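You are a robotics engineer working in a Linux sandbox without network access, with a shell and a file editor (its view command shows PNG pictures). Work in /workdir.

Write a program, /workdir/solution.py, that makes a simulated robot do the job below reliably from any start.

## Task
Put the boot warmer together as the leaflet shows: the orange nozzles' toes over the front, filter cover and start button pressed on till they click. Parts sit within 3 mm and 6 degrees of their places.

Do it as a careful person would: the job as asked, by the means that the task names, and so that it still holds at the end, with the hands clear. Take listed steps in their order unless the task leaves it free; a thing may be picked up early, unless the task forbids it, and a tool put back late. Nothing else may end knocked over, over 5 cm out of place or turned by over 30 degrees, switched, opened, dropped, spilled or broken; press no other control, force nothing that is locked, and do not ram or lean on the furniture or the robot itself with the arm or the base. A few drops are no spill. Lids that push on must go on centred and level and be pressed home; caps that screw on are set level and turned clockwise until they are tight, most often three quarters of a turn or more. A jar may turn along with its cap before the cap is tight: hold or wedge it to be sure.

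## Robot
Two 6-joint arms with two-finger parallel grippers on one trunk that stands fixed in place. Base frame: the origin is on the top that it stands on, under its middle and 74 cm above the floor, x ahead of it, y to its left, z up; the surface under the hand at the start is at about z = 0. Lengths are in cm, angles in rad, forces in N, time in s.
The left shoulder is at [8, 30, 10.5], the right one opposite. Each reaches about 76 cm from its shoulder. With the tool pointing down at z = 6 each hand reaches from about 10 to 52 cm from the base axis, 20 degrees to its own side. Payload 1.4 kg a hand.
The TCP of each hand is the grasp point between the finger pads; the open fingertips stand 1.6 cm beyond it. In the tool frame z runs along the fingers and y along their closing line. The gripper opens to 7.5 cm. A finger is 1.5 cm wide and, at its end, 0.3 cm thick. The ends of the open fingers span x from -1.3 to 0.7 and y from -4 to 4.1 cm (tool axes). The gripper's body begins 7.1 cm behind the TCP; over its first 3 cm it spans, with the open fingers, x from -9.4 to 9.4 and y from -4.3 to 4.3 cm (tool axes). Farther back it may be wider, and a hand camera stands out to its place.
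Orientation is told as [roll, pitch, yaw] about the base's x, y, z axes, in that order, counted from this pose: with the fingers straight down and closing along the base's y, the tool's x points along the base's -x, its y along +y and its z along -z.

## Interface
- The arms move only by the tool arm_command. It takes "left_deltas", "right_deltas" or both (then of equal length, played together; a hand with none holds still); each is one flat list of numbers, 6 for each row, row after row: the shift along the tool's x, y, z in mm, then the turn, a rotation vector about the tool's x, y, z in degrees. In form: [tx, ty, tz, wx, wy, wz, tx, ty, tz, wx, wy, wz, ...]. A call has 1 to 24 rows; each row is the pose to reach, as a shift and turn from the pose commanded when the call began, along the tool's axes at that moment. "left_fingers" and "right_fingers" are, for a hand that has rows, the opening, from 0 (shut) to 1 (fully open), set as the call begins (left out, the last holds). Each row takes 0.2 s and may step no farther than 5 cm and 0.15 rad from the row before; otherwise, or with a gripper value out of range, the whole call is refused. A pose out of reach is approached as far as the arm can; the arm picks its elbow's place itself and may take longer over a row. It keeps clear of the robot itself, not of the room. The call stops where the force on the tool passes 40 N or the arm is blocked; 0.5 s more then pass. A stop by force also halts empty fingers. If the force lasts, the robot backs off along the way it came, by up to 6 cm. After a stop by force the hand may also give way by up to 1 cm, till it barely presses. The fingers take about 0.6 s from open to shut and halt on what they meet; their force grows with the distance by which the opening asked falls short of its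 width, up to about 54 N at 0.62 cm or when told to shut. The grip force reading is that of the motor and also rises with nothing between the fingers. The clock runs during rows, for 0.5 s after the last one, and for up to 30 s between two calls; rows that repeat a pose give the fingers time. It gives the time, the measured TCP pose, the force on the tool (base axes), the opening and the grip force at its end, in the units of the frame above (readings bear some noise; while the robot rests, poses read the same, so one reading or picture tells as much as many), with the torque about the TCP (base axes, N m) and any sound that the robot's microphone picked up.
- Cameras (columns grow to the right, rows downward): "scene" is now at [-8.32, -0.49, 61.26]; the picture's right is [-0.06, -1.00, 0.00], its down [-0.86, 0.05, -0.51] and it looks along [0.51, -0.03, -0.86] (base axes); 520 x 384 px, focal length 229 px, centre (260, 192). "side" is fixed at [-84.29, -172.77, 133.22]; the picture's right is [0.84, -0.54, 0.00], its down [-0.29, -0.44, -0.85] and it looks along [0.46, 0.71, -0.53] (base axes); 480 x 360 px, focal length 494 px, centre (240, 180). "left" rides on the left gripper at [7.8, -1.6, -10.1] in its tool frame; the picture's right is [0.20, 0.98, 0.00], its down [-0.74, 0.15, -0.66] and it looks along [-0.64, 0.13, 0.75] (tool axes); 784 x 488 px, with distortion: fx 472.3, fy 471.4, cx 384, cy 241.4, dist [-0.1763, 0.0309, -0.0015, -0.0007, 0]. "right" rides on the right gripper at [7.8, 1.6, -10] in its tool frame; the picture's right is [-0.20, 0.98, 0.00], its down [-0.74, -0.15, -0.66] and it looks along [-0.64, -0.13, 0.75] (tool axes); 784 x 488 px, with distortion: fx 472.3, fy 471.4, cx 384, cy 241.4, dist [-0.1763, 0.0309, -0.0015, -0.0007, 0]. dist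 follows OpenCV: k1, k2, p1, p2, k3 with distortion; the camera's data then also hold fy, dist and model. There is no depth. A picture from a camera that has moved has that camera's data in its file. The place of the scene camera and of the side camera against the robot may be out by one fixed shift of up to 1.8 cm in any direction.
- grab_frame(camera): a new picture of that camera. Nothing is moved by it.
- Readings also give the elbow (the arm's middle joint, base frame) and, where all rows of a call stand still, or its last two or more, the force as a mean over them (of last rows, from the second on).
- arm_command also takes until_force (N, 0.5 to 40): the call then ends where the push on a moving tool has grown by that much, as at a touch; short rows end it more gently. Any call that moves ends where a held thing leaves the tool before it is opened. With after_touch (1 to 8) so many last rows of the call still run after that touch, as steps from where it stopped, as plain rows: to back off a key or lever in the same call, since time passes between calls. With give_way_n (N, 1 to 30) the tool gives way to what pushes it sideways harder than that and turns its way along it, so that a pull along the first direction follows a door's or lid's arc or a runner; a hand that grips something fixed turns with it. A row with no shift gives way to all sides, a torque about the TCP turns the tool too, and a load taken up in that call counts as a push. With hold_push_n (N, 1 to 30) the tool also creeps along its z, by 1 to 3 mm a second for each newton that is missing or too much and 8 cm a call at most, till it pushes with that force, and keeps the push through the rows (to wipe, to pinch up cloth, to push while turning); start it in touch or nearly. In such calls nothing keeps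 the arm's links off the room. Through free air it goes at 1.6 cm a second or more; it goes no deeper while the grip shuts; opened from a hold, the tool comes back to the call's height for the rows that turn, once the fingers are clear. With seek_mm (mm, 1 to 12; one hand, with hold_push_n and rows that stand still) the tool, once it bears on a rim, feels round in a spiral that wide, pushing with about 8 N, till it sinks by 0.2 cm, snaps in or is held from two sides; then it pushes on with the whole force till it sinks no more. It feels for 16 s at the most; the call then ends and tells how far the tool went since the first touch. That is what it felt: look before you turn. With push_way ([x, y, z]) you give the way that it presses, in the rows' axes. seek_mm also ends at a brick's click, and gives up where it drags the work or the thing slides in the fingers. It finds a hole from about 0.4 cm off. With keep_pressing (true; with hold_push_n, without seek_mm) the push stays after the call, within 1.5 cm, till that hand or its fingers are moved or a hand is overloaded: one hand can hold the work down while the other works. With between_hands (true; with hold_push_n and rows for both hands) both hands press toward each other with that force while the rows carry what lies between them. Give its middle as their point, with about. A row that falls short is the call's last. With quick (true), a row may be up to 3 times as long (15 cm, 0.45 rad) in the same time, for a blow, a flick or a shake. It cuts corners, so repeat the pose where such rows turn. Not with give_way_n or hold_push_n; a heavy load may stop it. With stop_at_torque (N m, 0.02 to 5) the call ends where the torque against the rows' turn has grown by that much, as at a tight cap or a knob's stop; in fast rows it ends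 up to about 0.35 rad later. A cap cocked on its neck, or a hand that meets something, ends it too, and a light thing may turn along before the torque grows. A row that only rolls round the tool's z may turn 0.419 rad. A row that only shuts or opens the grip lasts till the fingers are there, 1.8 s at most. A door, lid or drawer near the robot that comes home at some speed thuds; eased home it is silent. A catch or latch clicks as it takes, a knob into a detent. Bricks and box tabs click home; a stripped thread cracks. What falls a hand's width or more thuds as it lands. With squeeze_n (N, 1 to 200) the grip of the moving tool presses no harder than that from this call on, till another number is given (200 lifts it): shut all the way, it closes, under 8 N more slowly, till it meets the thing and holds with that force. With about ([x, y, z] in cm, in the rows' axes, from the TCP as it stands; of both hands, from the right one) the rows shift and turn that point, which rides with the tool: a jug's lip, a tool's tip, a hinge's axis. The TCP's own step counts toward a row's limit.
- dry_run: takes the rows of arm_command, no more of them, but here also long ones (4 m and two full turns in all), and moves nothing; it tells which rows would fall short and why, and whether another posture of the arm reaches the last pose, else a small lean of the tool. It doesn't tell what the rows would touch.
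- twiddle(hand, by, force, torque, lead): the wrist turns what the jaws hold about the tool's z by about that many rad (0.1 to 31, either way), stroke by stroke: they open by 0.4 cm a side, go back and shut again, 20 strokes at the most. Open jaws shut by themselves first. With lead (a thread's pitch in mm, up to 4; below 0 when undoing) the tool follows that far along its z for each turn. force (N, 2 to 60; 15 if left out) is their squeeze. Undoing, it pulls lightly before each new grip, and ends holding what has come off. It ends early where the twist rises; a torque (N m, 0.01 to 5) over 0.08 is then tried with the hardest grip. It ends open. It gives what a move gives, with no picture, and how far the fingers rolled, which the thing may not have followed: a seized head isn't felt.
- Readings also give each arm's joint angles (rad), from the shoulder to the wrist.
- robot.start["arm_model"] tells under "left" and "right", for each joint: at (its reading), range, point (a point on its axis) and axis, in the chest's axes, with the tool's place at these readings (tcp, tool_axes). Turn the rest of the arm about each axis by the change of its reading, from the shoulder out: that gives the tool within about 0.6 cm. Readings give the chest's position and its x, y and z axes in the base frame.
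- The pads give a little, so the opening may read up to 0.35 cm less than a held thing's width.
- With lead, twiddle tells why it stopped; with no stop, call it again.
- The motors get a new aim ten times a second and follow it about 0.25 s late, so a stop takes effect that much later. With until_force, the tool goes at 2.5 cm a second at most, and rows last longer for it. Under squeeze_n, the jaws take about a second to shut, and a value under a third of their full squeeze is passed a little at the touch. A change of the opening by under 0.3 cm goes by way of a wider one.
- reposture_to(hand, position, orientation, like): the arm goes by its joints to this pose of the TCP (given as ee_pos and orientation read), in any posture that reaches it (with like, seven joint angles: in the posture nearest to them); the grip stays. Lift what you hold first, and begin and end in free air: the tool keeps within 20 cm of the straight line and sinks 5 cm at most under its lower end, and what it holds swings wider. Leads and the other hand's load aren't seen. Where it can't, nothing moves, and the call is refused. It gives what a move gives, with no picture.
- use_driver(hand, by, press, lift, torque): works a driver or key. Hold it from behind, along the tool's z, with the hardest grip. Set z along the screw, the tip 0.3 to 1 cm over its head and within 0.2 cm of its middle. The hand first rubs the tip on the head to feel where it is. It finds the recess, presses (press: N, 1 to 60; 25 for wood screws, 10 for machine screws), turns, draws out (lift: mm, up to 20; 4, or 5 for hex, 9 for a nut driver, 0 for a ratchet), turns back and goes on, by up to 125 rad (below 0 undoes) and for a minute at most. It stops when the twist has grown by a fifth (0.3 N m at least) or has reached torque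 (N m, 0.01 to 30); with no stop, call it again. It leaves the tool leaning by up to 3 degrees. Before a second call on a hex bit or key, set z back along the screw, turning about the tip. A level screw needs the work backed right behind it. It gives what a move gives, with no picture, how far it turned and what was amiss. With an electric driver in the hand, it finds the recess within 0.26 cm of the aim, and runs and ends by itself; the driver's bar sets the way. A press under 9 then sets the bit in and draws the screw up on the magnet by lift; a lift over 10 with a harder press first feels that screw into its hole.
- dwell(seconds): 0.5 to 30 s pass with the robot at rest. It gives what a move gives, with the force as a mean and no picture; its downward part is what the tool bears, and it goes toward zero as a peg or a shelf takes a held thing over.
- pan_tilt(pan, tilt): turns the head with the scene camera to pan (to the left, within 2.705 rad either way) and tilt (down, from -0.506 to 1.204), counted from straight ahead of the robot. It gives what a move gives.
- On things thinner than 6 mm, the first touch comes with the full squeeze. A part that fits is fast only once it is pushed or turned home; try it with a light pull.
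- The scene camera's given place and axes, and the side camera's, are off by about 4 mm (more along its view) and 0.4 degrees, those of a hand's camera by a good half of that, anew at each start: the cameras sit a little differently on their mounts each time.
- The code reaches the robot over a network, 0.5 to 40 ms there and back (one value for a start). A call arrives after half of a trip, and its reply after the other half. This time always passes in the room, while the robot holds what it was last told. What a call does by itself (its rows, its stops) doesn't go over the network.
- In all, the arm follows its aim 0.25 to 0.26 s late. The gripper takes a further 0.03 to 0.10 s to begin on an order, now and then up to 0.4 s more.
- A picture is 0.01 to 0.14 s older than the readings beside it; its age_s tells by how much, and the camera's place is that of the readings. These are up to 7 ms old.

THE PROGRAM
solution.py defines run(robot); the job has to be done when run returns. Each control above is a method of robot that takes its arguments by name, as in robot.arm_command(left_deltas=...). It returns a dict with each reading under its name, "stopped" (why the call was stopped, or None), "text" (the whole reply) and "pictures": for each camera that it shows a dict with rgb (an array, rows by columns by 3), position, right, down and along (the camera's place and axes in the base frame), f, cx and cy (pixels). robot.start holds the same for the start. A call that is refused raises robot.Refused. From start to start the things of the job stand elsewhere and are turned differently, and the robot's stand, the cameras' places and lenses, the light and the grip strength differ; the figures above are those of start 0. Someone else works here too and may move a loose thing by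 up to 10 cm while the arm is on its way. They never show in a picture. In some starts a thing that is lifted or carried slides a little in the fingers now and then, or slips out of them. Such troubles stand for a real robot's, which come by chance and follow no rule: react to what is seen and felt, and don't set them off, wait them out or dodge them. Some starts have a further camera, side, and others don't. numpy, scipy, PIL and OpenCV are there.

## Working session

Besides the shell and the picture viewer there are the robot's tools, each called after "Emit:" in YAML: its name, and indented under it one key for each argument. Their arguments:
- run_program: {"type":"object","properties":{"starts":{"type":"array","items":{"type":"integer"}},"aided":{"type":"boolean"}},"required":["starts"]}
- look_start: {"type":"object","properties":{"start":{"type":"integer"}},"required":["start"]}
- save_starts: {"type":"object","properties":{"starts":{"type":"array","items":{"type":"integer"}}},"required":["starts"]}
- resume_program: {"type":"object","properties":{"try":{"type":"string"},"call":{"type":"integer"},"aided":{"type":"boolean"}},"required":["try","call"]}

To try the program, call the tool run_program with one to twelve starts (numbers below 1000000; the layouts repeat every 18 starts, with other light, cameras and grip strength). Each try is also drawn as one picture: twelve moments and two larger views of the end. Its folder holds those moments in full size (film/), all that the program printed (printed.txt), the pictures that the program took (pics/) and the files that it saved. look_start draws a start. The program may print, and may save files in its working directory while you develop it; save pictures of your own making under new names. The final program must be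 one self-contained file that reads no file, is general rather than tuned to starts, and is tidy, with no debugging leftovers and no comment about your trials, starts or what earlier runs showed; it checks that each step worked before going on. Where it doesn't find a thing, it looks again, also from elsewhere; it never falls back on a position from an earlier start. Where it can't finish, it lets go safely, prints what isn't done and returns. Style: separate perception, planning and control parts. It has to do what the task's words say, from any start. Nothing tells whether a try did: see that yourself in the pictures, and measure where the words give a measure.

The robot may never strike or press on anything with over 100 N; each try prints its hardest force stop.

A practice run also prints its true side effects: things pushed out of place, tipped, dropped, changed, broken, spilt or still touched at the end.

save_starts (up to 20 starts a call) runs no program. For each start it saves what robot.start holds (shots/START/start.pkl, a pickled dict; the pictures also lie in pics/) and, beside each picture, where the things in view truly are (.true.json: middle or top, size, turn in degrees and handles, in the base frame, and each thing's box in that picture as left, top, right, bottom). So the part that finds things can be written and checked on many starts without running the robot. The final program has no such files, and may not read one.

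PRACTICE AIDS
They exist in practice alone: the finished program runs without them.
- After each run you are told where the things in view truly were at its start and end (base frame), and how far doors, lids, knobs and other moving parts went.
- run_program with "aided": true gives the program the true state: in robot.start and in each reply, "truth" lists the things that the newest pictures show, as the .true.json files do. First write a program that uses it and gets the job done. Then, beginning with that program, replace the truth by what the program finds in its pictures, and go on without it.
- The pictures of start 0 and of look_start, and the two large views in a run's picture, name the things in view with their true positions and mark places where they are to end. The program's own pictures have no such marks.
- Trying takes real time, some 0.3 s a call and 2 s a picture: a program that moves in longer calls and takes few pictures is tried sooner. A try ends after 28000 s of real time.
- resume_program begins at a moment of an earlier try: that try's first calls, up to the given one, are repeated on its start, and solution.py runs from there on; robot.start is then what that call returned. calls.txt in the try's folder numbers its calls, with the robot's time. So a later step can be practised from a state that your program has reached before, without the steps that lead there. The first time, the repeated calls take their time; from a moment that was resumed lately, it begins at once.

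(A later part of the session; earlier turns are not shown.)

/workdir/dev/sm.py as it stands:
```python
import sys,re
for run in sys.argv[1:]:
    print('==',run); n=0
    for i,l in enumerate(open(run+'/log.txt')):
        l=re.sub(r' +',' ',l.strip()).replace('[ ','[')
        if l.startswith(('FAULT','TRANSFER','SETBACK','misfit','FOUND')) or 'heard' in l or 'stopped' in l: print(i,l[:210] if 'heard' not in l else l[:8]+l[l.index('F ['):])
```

Emit:
run_program:
  starts: [145,147,148,150,152,153]
  aided: true

```text
start 145: the program ran to its end; ended at 194 s after 62 calls; force stops 0; side effects: none; picture: runs/020_start145/film.png
truly, at the start (base frame, cm): boot warmer base middle [34.3, 18.4, 3.6], turned 167.0 degrees; drip pan middle [41.3, 38.7, 0.8], turned -2.0 degrees; long grey tube middle [46.4, 48.1, 5.2], turned 176.0 degrees; long grey tube middle [14.7, 61.9, 5.2], turned 14.0 degrees; long grey tube middle [48.3, -5.2, 5.2], turned 18.0 degrees; long grey tube middle [34.6, 2.4, 5.2], turned -92.0 degrees; short black tube middle [33.5, 64.7, 3.7], turned 137.0 degrees; orange boot nozzle middle [21.3, 42.4, 3.2], turned -68.0 degrees; teal glove nozzle middle [22.6, 51.0, 3.4], turned -91.0 degrees; short black tube middle [30.8, -21.3, 3.7], turned -166.0 degrees; orange boot nozzle middle [26.0, -14.6, 3.2], turned -104.0 degrees; teal glove nozzle middle [41.5, -7.2, 3.4], turned -170.0 degrees; air filter middle [20.1, 1.4, 1.6], turned -96.0 degrees; cedar cartridge middle [48.1, 1.0, 1.6], turned 35.0 degrees; filter cover middle [44.5, -21.5, 1.9], turned 173.0 degrees; start button middle [26.0, 57.4, 0.9], turned -128.0 degrees
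truly, at the end (base frame, cm): boot warmer base middle [34.3, 18.4, 3.6], turned 167.0 degrees; drip pan middle [31.9, 15.9, 8.0], turned -13.0 degrees; long grey tube middle [46.4, 48.1, 5.2], turned 176.0 degrees; long grey tube middle [14.7, 61.9, 5.2], turned 14.0 degrees; long grey tube middle [48.3, -5.2, 5.2], turned 18.0 degrees; long grey tube middle [34.6, 2.4, 5.2], turned -92.0 degrees; short black tube middle [33.5, 64.7, 3.7], turned 137.0 degrees; orange boot nozzle middle [21.3, 42.4, 3.2], turned -68.0 degrees; teal glove nozzle middle [22.6, 51.0, 3.4], turned -91.0 degrees; short black tube middle [30.8, -21.3, 3.7], turned -166.0 degrees; orange boot nozzle middle [26.0, -14.6, 3.2], turned -104.0 degrees; teal glove nozzle middle [41.5, -7.2, 3.4], turned -170.0 degrees; air filter middle [20.1, 1.4, 1.6], turned -96.0 degrees; cedar cartridge middle [48.1, 1.0, 1.6], turned 35.0 degrees; filter cover middle [44.5, -21.5, 1.9], turned 173.0 degrees; start button middle [26.0, 57.4, 0.9], turned -128.0 degrees
FAULT hover drip pan.
Setback: fault injected.
The drip pan has fallen.
Cannot go on: a part is not to be found.
Not done: drip pan, cedar cartridge, air filter, start button, filter cover, grey tube, grey tube, grey tube, grey tube, teal nozzle, teal nozzle, black tube, black tube, orange nozzle, orange nozzle.

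start 147: the program ran to its end; ended at 152 s after 57 calls; force stops 0; side effects: none; picture: runs/020_start147/film.png
truly, at the start (base frame, cm): boot warmer base middle [26.1, 3.2, 3.6], turned 157.0 degrees; drip pan middle [37.8, 26.9, 0.8], turned 0.0 degrees; long grey tube middle [16.7, 25.8, 5.2], turned 24.0 degrees; long grey tube middle [45.4, 48.0, 5.2], turned -82.0 degrees; long grey tube middle [43.6, -15.6, 5.2], turned 140.0 degrees; long grey tube middle [28.0, -23.7, 5.2], turned 77.0 degrees; short black tube middle [13.1, 47.6, 3.7], turned -138.0 degrees; orange boot nozzle middle [21.4, 36.8, 3.2], turned -99.0 degrees; teal glove nozzle middle [36.2, 36.8, 3.4], turned -87.0 degrees; short black tube middle [42.8, -44.4, 3.7], turned 139.0 degrees; orange boot nozzle middle [39.2, -23.6, 3.2], turned -100.0 degrees; teal glove nozzle middle [34.5, -15.9, 3.4], turned 99.0 degrees; air filter middle [21.6, -14.6, 1.6], turned -120.0 degrees; cedar cartridge middle [48.8, -24.1, 1.6], turned -51.0 degrees; filter cover middle [25.2, -32.4, 1.9], turned -9.0 degrees; start button middle [28.7, 37.8, 0.9], turned -63.0 degrees
truly, at the end (base frame, cm): boot warmer base middle [26.1, 3.2, 3.6], turned 157.0 degrees; drip pan middle [24.5, -0.7, 5.8], turned -23.0 degrees; long grey tube middle [16.7, 25.8, 5.2], turned 24.0 degrees; long grey tube middle [45.4, 48.0, 5.2], turned -82.0 degrees; long grey tube middle [43.6, -15.6, 5.2], turned 140.0 degrees; long grey tube middle [28.0, -23.7, 5.2], turned 77.0 degrees; short black tube middle [13.1, 47.6, 3.7], turned -138.0 degrees; orange boot nozzle middle [21.4, 36.8, 3.2], turned -99.0 degrees; teal glove nozzle middle [36.2, 36.8, 3.4], turned -87.0 degrees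; short black tube middle [42.8, -44.4, 3.7], turned 139.0 degrees; orange boot nozzle middle [39.2, -23.6, 3.2], turned -100.0 degrees; teal glove nozzle middle [34.5, -15.9, 3.4], turned 99.0 degrees; air filter middle [21.6, -14.6, 1.6], turned -120.0 degrees; cedar cartridge middle [48.8, -24.1, 1.6], turned -51.0 degrees; filter cover middle [25.2, -32.4, 1.9], turned -9.0 degrees; start button middle [28.7, 37.8, 0.9], turned -63.0 degrees
FAULT hover drip pan.
Setback: fault injected.
The drip pan has fallen.
Cannot go on: a part is not to be found.
Not done: drip pan, cedar cartridge, air filter, start button, filter cover, grey tube, grey tube, grey tube, grey tube, teal nozzle, teal nozzle, black tube, black tube, orange nozzle, orange nozzle.

start 148: the program ran to its end; ended at 162 s after 60 calls; force stops 0; side effects: none; picture: runs/020_start148/film.png
truly, at the start (base frame, cm): boot warmer base middle [40.0, 7.3, 3.6], turned -91.0 degrees; drip pan middle [37.6, 28.1, 0.8], turned 0.0 degrees; long grey tube middle [48.3, 35.7, 5.2], turned 42.0 degrees; long grey tube middle [22.3, 19.9, 5.2], turned -11.0 degrees; long grey tube middle [43.3, -14.5, 5.2], turned 71.0 degrees; long grey tube middle [28.6, -39.4, 5.2], turned -124.0 degrees; short black tube middle [54.8, 50.6, 3.7], turned 37.0 degrees; orange boot nozzle middle [21.8, 36.3, 3.2], turned -113.0 degrees; teal glove nozzle middle [36.9, 35.3, 3.4], turned -92.0 degrees; short black tube middle [45.3, -38.7, 3.7], turned 28.0 degrees; orange boot nozzle middle [41.8, -24.5, 3.2], turned -50.0 degrees; teal glove nozzle middle [33.8, -16.3, 3.4], turned -18.0 degrees; air filter middle [18.3, -8.2, 1.6], turned -123.0 degrees; cedar cartridge middle [57.9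, -25.7, 1.6], turned -9.0 degrees; filter cover middle [19.3, -26.0, 1.9], turned -24.0 degrees; start button middle [32.2, 43.4, 0.9], turned -78.0 degrees
truly, at the end (base frame, cm): boot warmer base middle [40.0, 7.3, 3.6], turned -91.0 degrees; drip pan middle [40.9, 6.1, 7.1], turned 89.0 degrees; long grey tube middle [48.3, 35.7, 5.2], turned 42.0 degrees; long grey tube middle [22.3, 19.9, 5.2], turned -11.0 degrees; long grey tube middle [43.3, -14.5, 5.2], turned 71.0 degrees; long grey tube middle [28.6, -39.4, 5.2], turned -124.0 degrees; short black tube middle [54.8, 50.6, 3.7], turned 37.0 degrees; orange boot nozzle middle [21.8, 36.3, 3.2], turned -113.0 degrees; teal glove nozzle middle [36.9, 35.3, 3.4], turned -92.0 degrees; short black tube middle [45.3, -38.7, 3.7], turned 28.0 degrees; orange boot nozzle middle [41.8, -24.5, 3.2], turned -50.0 degrees; teal glove nozzle middle [33.8, -16.3, 3.4], turned -18.0 degrees; air filter middle [18.3, -8.2, 1.6], turned -123.0 degrees; cedar cartridge middle [57.9, -25.7, 1.6], turned -9.0 degrees; filter cover middle [19.3, -26.0, 1.9], turned -24.0 degrees; start button middle [32.2, 43.4, 0.9], turned -78.0 degrees
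FAULT hover drip pan.
Setback: fault injected.
The drip pan has fallen.
Cannot go on: a part is not to be found.
Not done: drip pan, cedar cartridge, air filter, start button, filter cover, grey tube, grey tube, grey tube, grey tube, teal nozzle, teal nozzle, black tube, black tube, orange nozzle, orange nozzle.

start 150: the program ran to its end; ended at 490 s after 179 calls; force stops 0; side effects: none; picture: runs/020_start150/film.png
truly, at the start (base frame, cm): boot warmer base middle [18.9, 4.1, 3.6], turned 80.0 degrees; drip pan middle [31.9, 25.7, 0.8], turned -2.0 degrees; long grey tube middle [61.3, 41.6, 5.2], turned 158.0 degrees; long grey tube middle [33.1, 52.9, 5.2], turned -170.0 degrees; long grey tube middle [51.8, -32.8, 5.2], turned 90.0 degrees; long grey tube middle [40.8, 1.1, 5.2], turned -144.0 degrees; short black tube middle [41.5, 14.5, 3.7], turned 22.0 degrees; orange boot nozzle middle [24.6, 34.6, 3.2], turned -95.0 degrees; teal glove nozzle middle [37.5, 40.4, 3.4], turned 48.0 degrees; short black tube middle [41.1, -37.1, 3.7], turned 103.0 degrees; orange boot nozzle middle [41.4, -27.7, 3.2], turned -97.0 degrees; teal glove nozzle middle [40.9, -6.0, 3.4], turned -64.0 degrees; air filter middle [32.7, -16.5, 1.6], turned -119.0 degrees; cedar cartridge middle [14.6, -22.6, 1.6], turned -115.0 degrees; filter cover middle [23.2, -28.3, 1.9], turned 13.0 degrees; start button middle [29.7, 41.4, 0.9], turned -120.0 degrees
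truly, at the end (base frame, cm): boot warmer base middle [18.9, 4.1, 3.6], turned 80.0 degrees; drip pan middle [14.7, 4.9, 5.8], turned -100.0 degrees; long grey tube middle [61.3, 41.6, 5.2], turned 158.0 degrees; long grey tube middle [33.1, 52.9, 5.2], turned -170.0 degrees; long grey tube middle [51.8, -32.8, 5.2], turned 90.0 degrees; long grey tube middle [40.8, 1.1, 5.2], turned -144.0 degrees; short black tube middle [41.5, 14.5, 3.7], turned 22.0 degrees; orange boot nozzle middle [24.6, 34.6, 3.2], turned -95.0 degrees; teal glove nozzle middle [37.5, 40.4, 3.4], turned 48.0 degrees; short black tube middle [41.1, -37.1, 3.7], turned 103.0 degrees; orange boot nozzle middle [41.4, -27.7, 3.2], turned -97.0 degrees; teal glove nozzle middle [38.7, -9.3, 3.4], turned -108.0 degrees; air filter middle [22.1, -5.6, 7.4], turned -82.0 degrees; cedar cartridge middle [22.8, -1.3, 6.6], turned 57.0 degrees; filter cover middle [23.2, -28.3, 1.9], turned 13.0 degrees; start button middle [29.7, 41.4, 0.9], turned -120.0 degrees
FAULT hover air filter.
Setback: fault injected.
The air filter has fallen.
Setback: the air filter has not come up with the fingers.
Cannot go on: a part is not to be found.
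Not done: air filter, start button, filter cover, grey tube, grey tube, grey tube, grey tube, teal nozzle, teal nozzle, black tube, black tube, orange nozzle, orange nozzle.

start 152: the program ran to its end; ended at 192 s after 66 calls; force stops 0; side effects: none; picture: runs/020_start152/film.png
truly, at the start (base frame, cm): boot warmer base middle [27.8, 5.1, 3.6], turned 97.0 degrees; drip pan middle [48.3, 26.8, 0.8], turned -4.0 degrees; long grey tube middle [5.0, 13.1, 5.2], turned 142.0 degrees; long grey tube middle [12.5, 46.3, 5.2], turned -147.0 degrees; long grey tube middle [11.5, -12.7, 5.2], turned -143.0 degrees; long grey tube middle [44.5, 4.4, 5.2], turned 160.0 degrees; short black tube middle [19.7, 37.6, 3.7], turned -84.0 degrees; orange boot nozzle middle [33.7, 35.6, 3.2], turned -88.0 degrees; teal glove nozzle middle [35.0, 42.3, 3.4], turned -135.0 degrees; short black tube middle [56.5, -30.9, 3.7], turned -30.0 degrees; orange boot nozzle middle [45.5, -15.8, 3.2], turned -66.0 degrees; teal glove nozzle middle [44.1, -8.1, 3.4], turned -86.0 degrees; air filter middle [32.9, -15.0, 1.6], turned -96.0 degrees; cedar cartridge middle [38.7, -30.6, 1.6], turned 116.0 degrees; filter cover middle [26.1, -38.7, 1.9], turned 20.0 degrees; start button middle [27.4, 43.6, 0.9], turned -94.0 degrees
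truly, at the end (base frame, cm): boot warmer base middle [27.8, 5.1, 3.6], turned 97.0 degrees; drip pan middle [23.8, 3.7, 8.0], turned -83.0 degrees; long grey tube middle [5.0, 13.1, 5.2], turned 142.0 degrees; long grey tube middle [12.5, 46.3, 5.2], turned -147.0 degrees; long grey tube middle [11.5, -12.7, 5.2], turned -143.0 degrees; long grey tube middle [44.5, 4.4, 5.2], turned 160.0 degrees; short black tube middle [19.7, 37.6, 3.7], turned -84.0 degrees; orange boot nozzle middle [33.7, 35.6, 3.2], turned -88.0 degrees; teal glove nozzle middle [35.0, 42.3, 3.4], turned -135.0 degrees; short black tube middle [56.5, -30.9, 3.7], turned -30.0 degrees; orange boot nozzle middle [45.5, -15.8, 3.2], turned -66.0 degrees; teal glove nozzle middle [44.1, -8.1, 3.4], turned -86.0 degrees; air filter middle [32.9, -15.0, 1.6], turned -96.0 degrees; cedar cartridge middle [38.7, -30.6, 1.6], turned 116.0 degrees; filter cover middle [26.1, -38.7, 1.9], turned 20.0 degrees; start button middle [27.4, 43.6, 0.9], turned -94.0 degrees
FAULT hover drip pan.
Setback: fault injected.
The drip pan has fallen.
Cannot go on: a part is not to be found.
Not done: drip pan, cedar cartridge, air filter, start button, filter cover, grey tube, grey tube, grey tube, grey tube, teal nozzle, teal nozzle, black tube, black tube, orange nozzle, orange nozzle.

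start 153: the program ran to its end; ended at 206 s after 70 calls; force stops 0; side effects: none; picture: runs/020_start153/film.png
truly, at the start (base frame, cm): boot warmer base middle [34.5, -9.7, 3.6], turned -91.0 degrees; drip pan middle [34.2, 11.8, 0.8], turned -1.0 degrees; long grey tube middle [16.7, 31.0, 5.2], turned 81.0 degrees; long grey tube middle [2.0, 15.9, 5.2], turned 115.0 degrees; long grey tube middle [39.7, -31.6, 5.2], turned -69.0 degrees; long grey tube middle [41.6, -45.0, 5.2], turned -14.0 degrees; short black tube middle [40.0, 22.9, 3.7], turned 163.0 degrees; orange boot nozzle middle [30.0, 21.0, 3.2], turned -66.0 degrees; teal glove nozzle middle [21.0, 23.9, 3.4], turned -68.0 degrees; short black tube middle [30.8, -51.0, 3.7], turned 26.0 degrees; orange boot nozzle middle [34.2, -38.6, 3.2], turned -85.0 degrees; teal glove nozzle middle [29.6, -32.3, 3.4], turned -102.0 degrees; air filter middle [16.0, -24.9, 1.6], turned -111.0 degrees; cedar cartridge middle [6.1, -6.6, 1.6], turned -139.0 degrees; filter cover middle [19.9, -48.7, 1.9], turned -4.0 degrees; start button middle [31.3, 34.6, 0.9], turned 34.0 degrees
truly, at the end (base frame, cm): boot warmer base middle [34.5, -9.7, 3.6], turned -91.0 degrees; drip pan middle [34.7, -13.4, 6.9], turned -91.0 degrees; long grey tube middle [16.7, 31.0, 5.2], turned 81.0 degrees; long grey tube middle [2.0, 15.9, 5.2], turned 115.0 degrees; long grey tube middle [39.7, -31.6, 5.2], turned -69.0 degrees; long grey tube middle [41.6, -45.0, 5.2], turned -14.0 degrees; short black tube middle [40.0, 22.9, 3.7], turned 163.0 degrees; orange boot nozzle middle [30.0, 21.0, 3.2], turned -66.0 degrees; teal glove nozzle middle [21.0, 23.9, 3.4], turned -68.0 degrees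; short black tube middle [30.8, -51.0, 3.7], turned 26.0 degrees; orange boot nozzle middle [34.2, -38.6, 3.2], turned -85.0 degrees; teal glove nozzle middle [29.6, -32.3, 3.4], turned -102.0 degrees; air filter middle [16.0, -24.9, 1.6], turned -111.0 degrees; cedar cartridge middle [6.1, -6.6, 1.6], turned -139.0 degrees; filter cover middle [19.9, -48.7, 1.9], turned -4.0 degrees; start button middle [31.3, 34.6, 0.9], turned 34.0 degrees
FAULT hover drip pan.
Setback: fault injected.
The drip pan has fallen.
Cannot go on: a part is not to be found.
Not done: drip pan, cedar cartridge, air filter, start button, filter cover, grey tube, grey tube, grey tube, grey tube, teal nozzle, teal nozzle, black tube, black tube, orange nozzle, orange nozzle.
```

```bash
cd /workdir; python3 dev/sm.py runs/020_start150 | grep -v misfit | cut -c1-170 | uniq -f1 | head -40
```

```text
== runs/020_start150
8 FOUND base[19. 4.1 3.4]t0 leafl[63.5 -7.1 12.5]t0 pan[31.9 25.7 0.8]t0 teal[37.7 40.6 3.4]t0 teal[40.9 -6. 3.4]t0 cover[23.2 -28.5 1.9]t0 cedar[14.6 -22.8 1.6]t0 black[
23 TRANSFER drip pan left at [32. 25.7 -0. ] -> slot [14.8 4.8 5. ] lean 0 tilt 10 wide 7.5 cost 0.2 real 66s
49 TRANSFER air filter right at [32.7 -16.5 -0. ] -> slot [22.1 -5.7 5.4] lean 0 tilt 10 wide 5.4 cost 0.0 real 115s
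62 FAULT hover air filter up 1.0 tilt 3
66 SETBACK fault injected
71 FOUND MISSING ['air filter']
118 TRANSFER air filter right at [41.6 -2.6 0. ] -> slot [22. -5.7 5.4] lean 0 tilt 50 wide 5.4 cost 3.3 real 290s
129 SETBACK the air filter has not come up with the fingers
134 FOUND teal[37.4 34.8 3.4]t0 grey[33.2 49.4 5.1]t0 MISSING []
135 TRANSFER air filter right at [40.5 -6.1 6.2] -> table [36. -10.5 0. ] lean 0 tilt 50 wide 5.4 cost 6.0 real 327s
147 FOUND MISSING ['air filter']
150 FOUND teal[38.7 -9.4 3.4]t0 MISSING ['air filter']
154 FOUND MISSING ['air filter']
168 FOUND grey[32.6 52.2 5.2]t0 MISSING ['air filter']
171 FOUND MISSING ['air filter', 'grey tube']
184 FOUND grey[61.4 41.5 5.1]t0 MISSING ['air filter']
188 FOUND MISSING ['air filter']
198 TRANSFER cedar cartridge right at [14.6 -22.7 0. ] -> slot [22.8 -1.4 5.4] lean 0 tilt 10 wide 4.6 cost 0.6 real 539s
224 FOUND MISSING ['air filter']
```

```bash
cd /workdir; ls; ls dev; wc -l src/*
```

```text
build.py
dev
pics
runs
shots
solution.py
src
start0
truth.py
v
__pycache__
ba0.py
ba1.pkl
ba1.py
ba2.py
ba2_1.0.pkl
ba2_1.6.pkl
ba2_2.2.pkl
c0.pkl
c1.pkl
cal0.py
cal1.py
cams0.pkl
cand.pkl
ck.py
col.py
dbg.py
ed.py
ex.py
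fallback_017.py
faults.json
fba.py
fing.py
fitdim.py
kin.py
leaf.py
lg.py
mont.py
o1.6.txt
o1.txt
o2.2.txt
p0.txt
p1.txt
rd.py
rect.py
scenecams.pkl
sm.py
sol.py
t_a.py
t_b.py
t_btn.py
t_cand.py
t_col.py
t_det.py
t_fall.py
t_lag.py
t_off.py
t_p10.py
t_p2.py
t_p3.py
t_p8.py
t_p9.py
t_plan.py
t_rob.py
t_slip.py
vd.py
vis.py
ws.py
   160 src/10_geometry.py
   375 src/20_models.py
   819 src/30_perception.py
   434 src/40_planning.py
   141 src/50_control.py
   389 src/60_job.py
  2318 total
```

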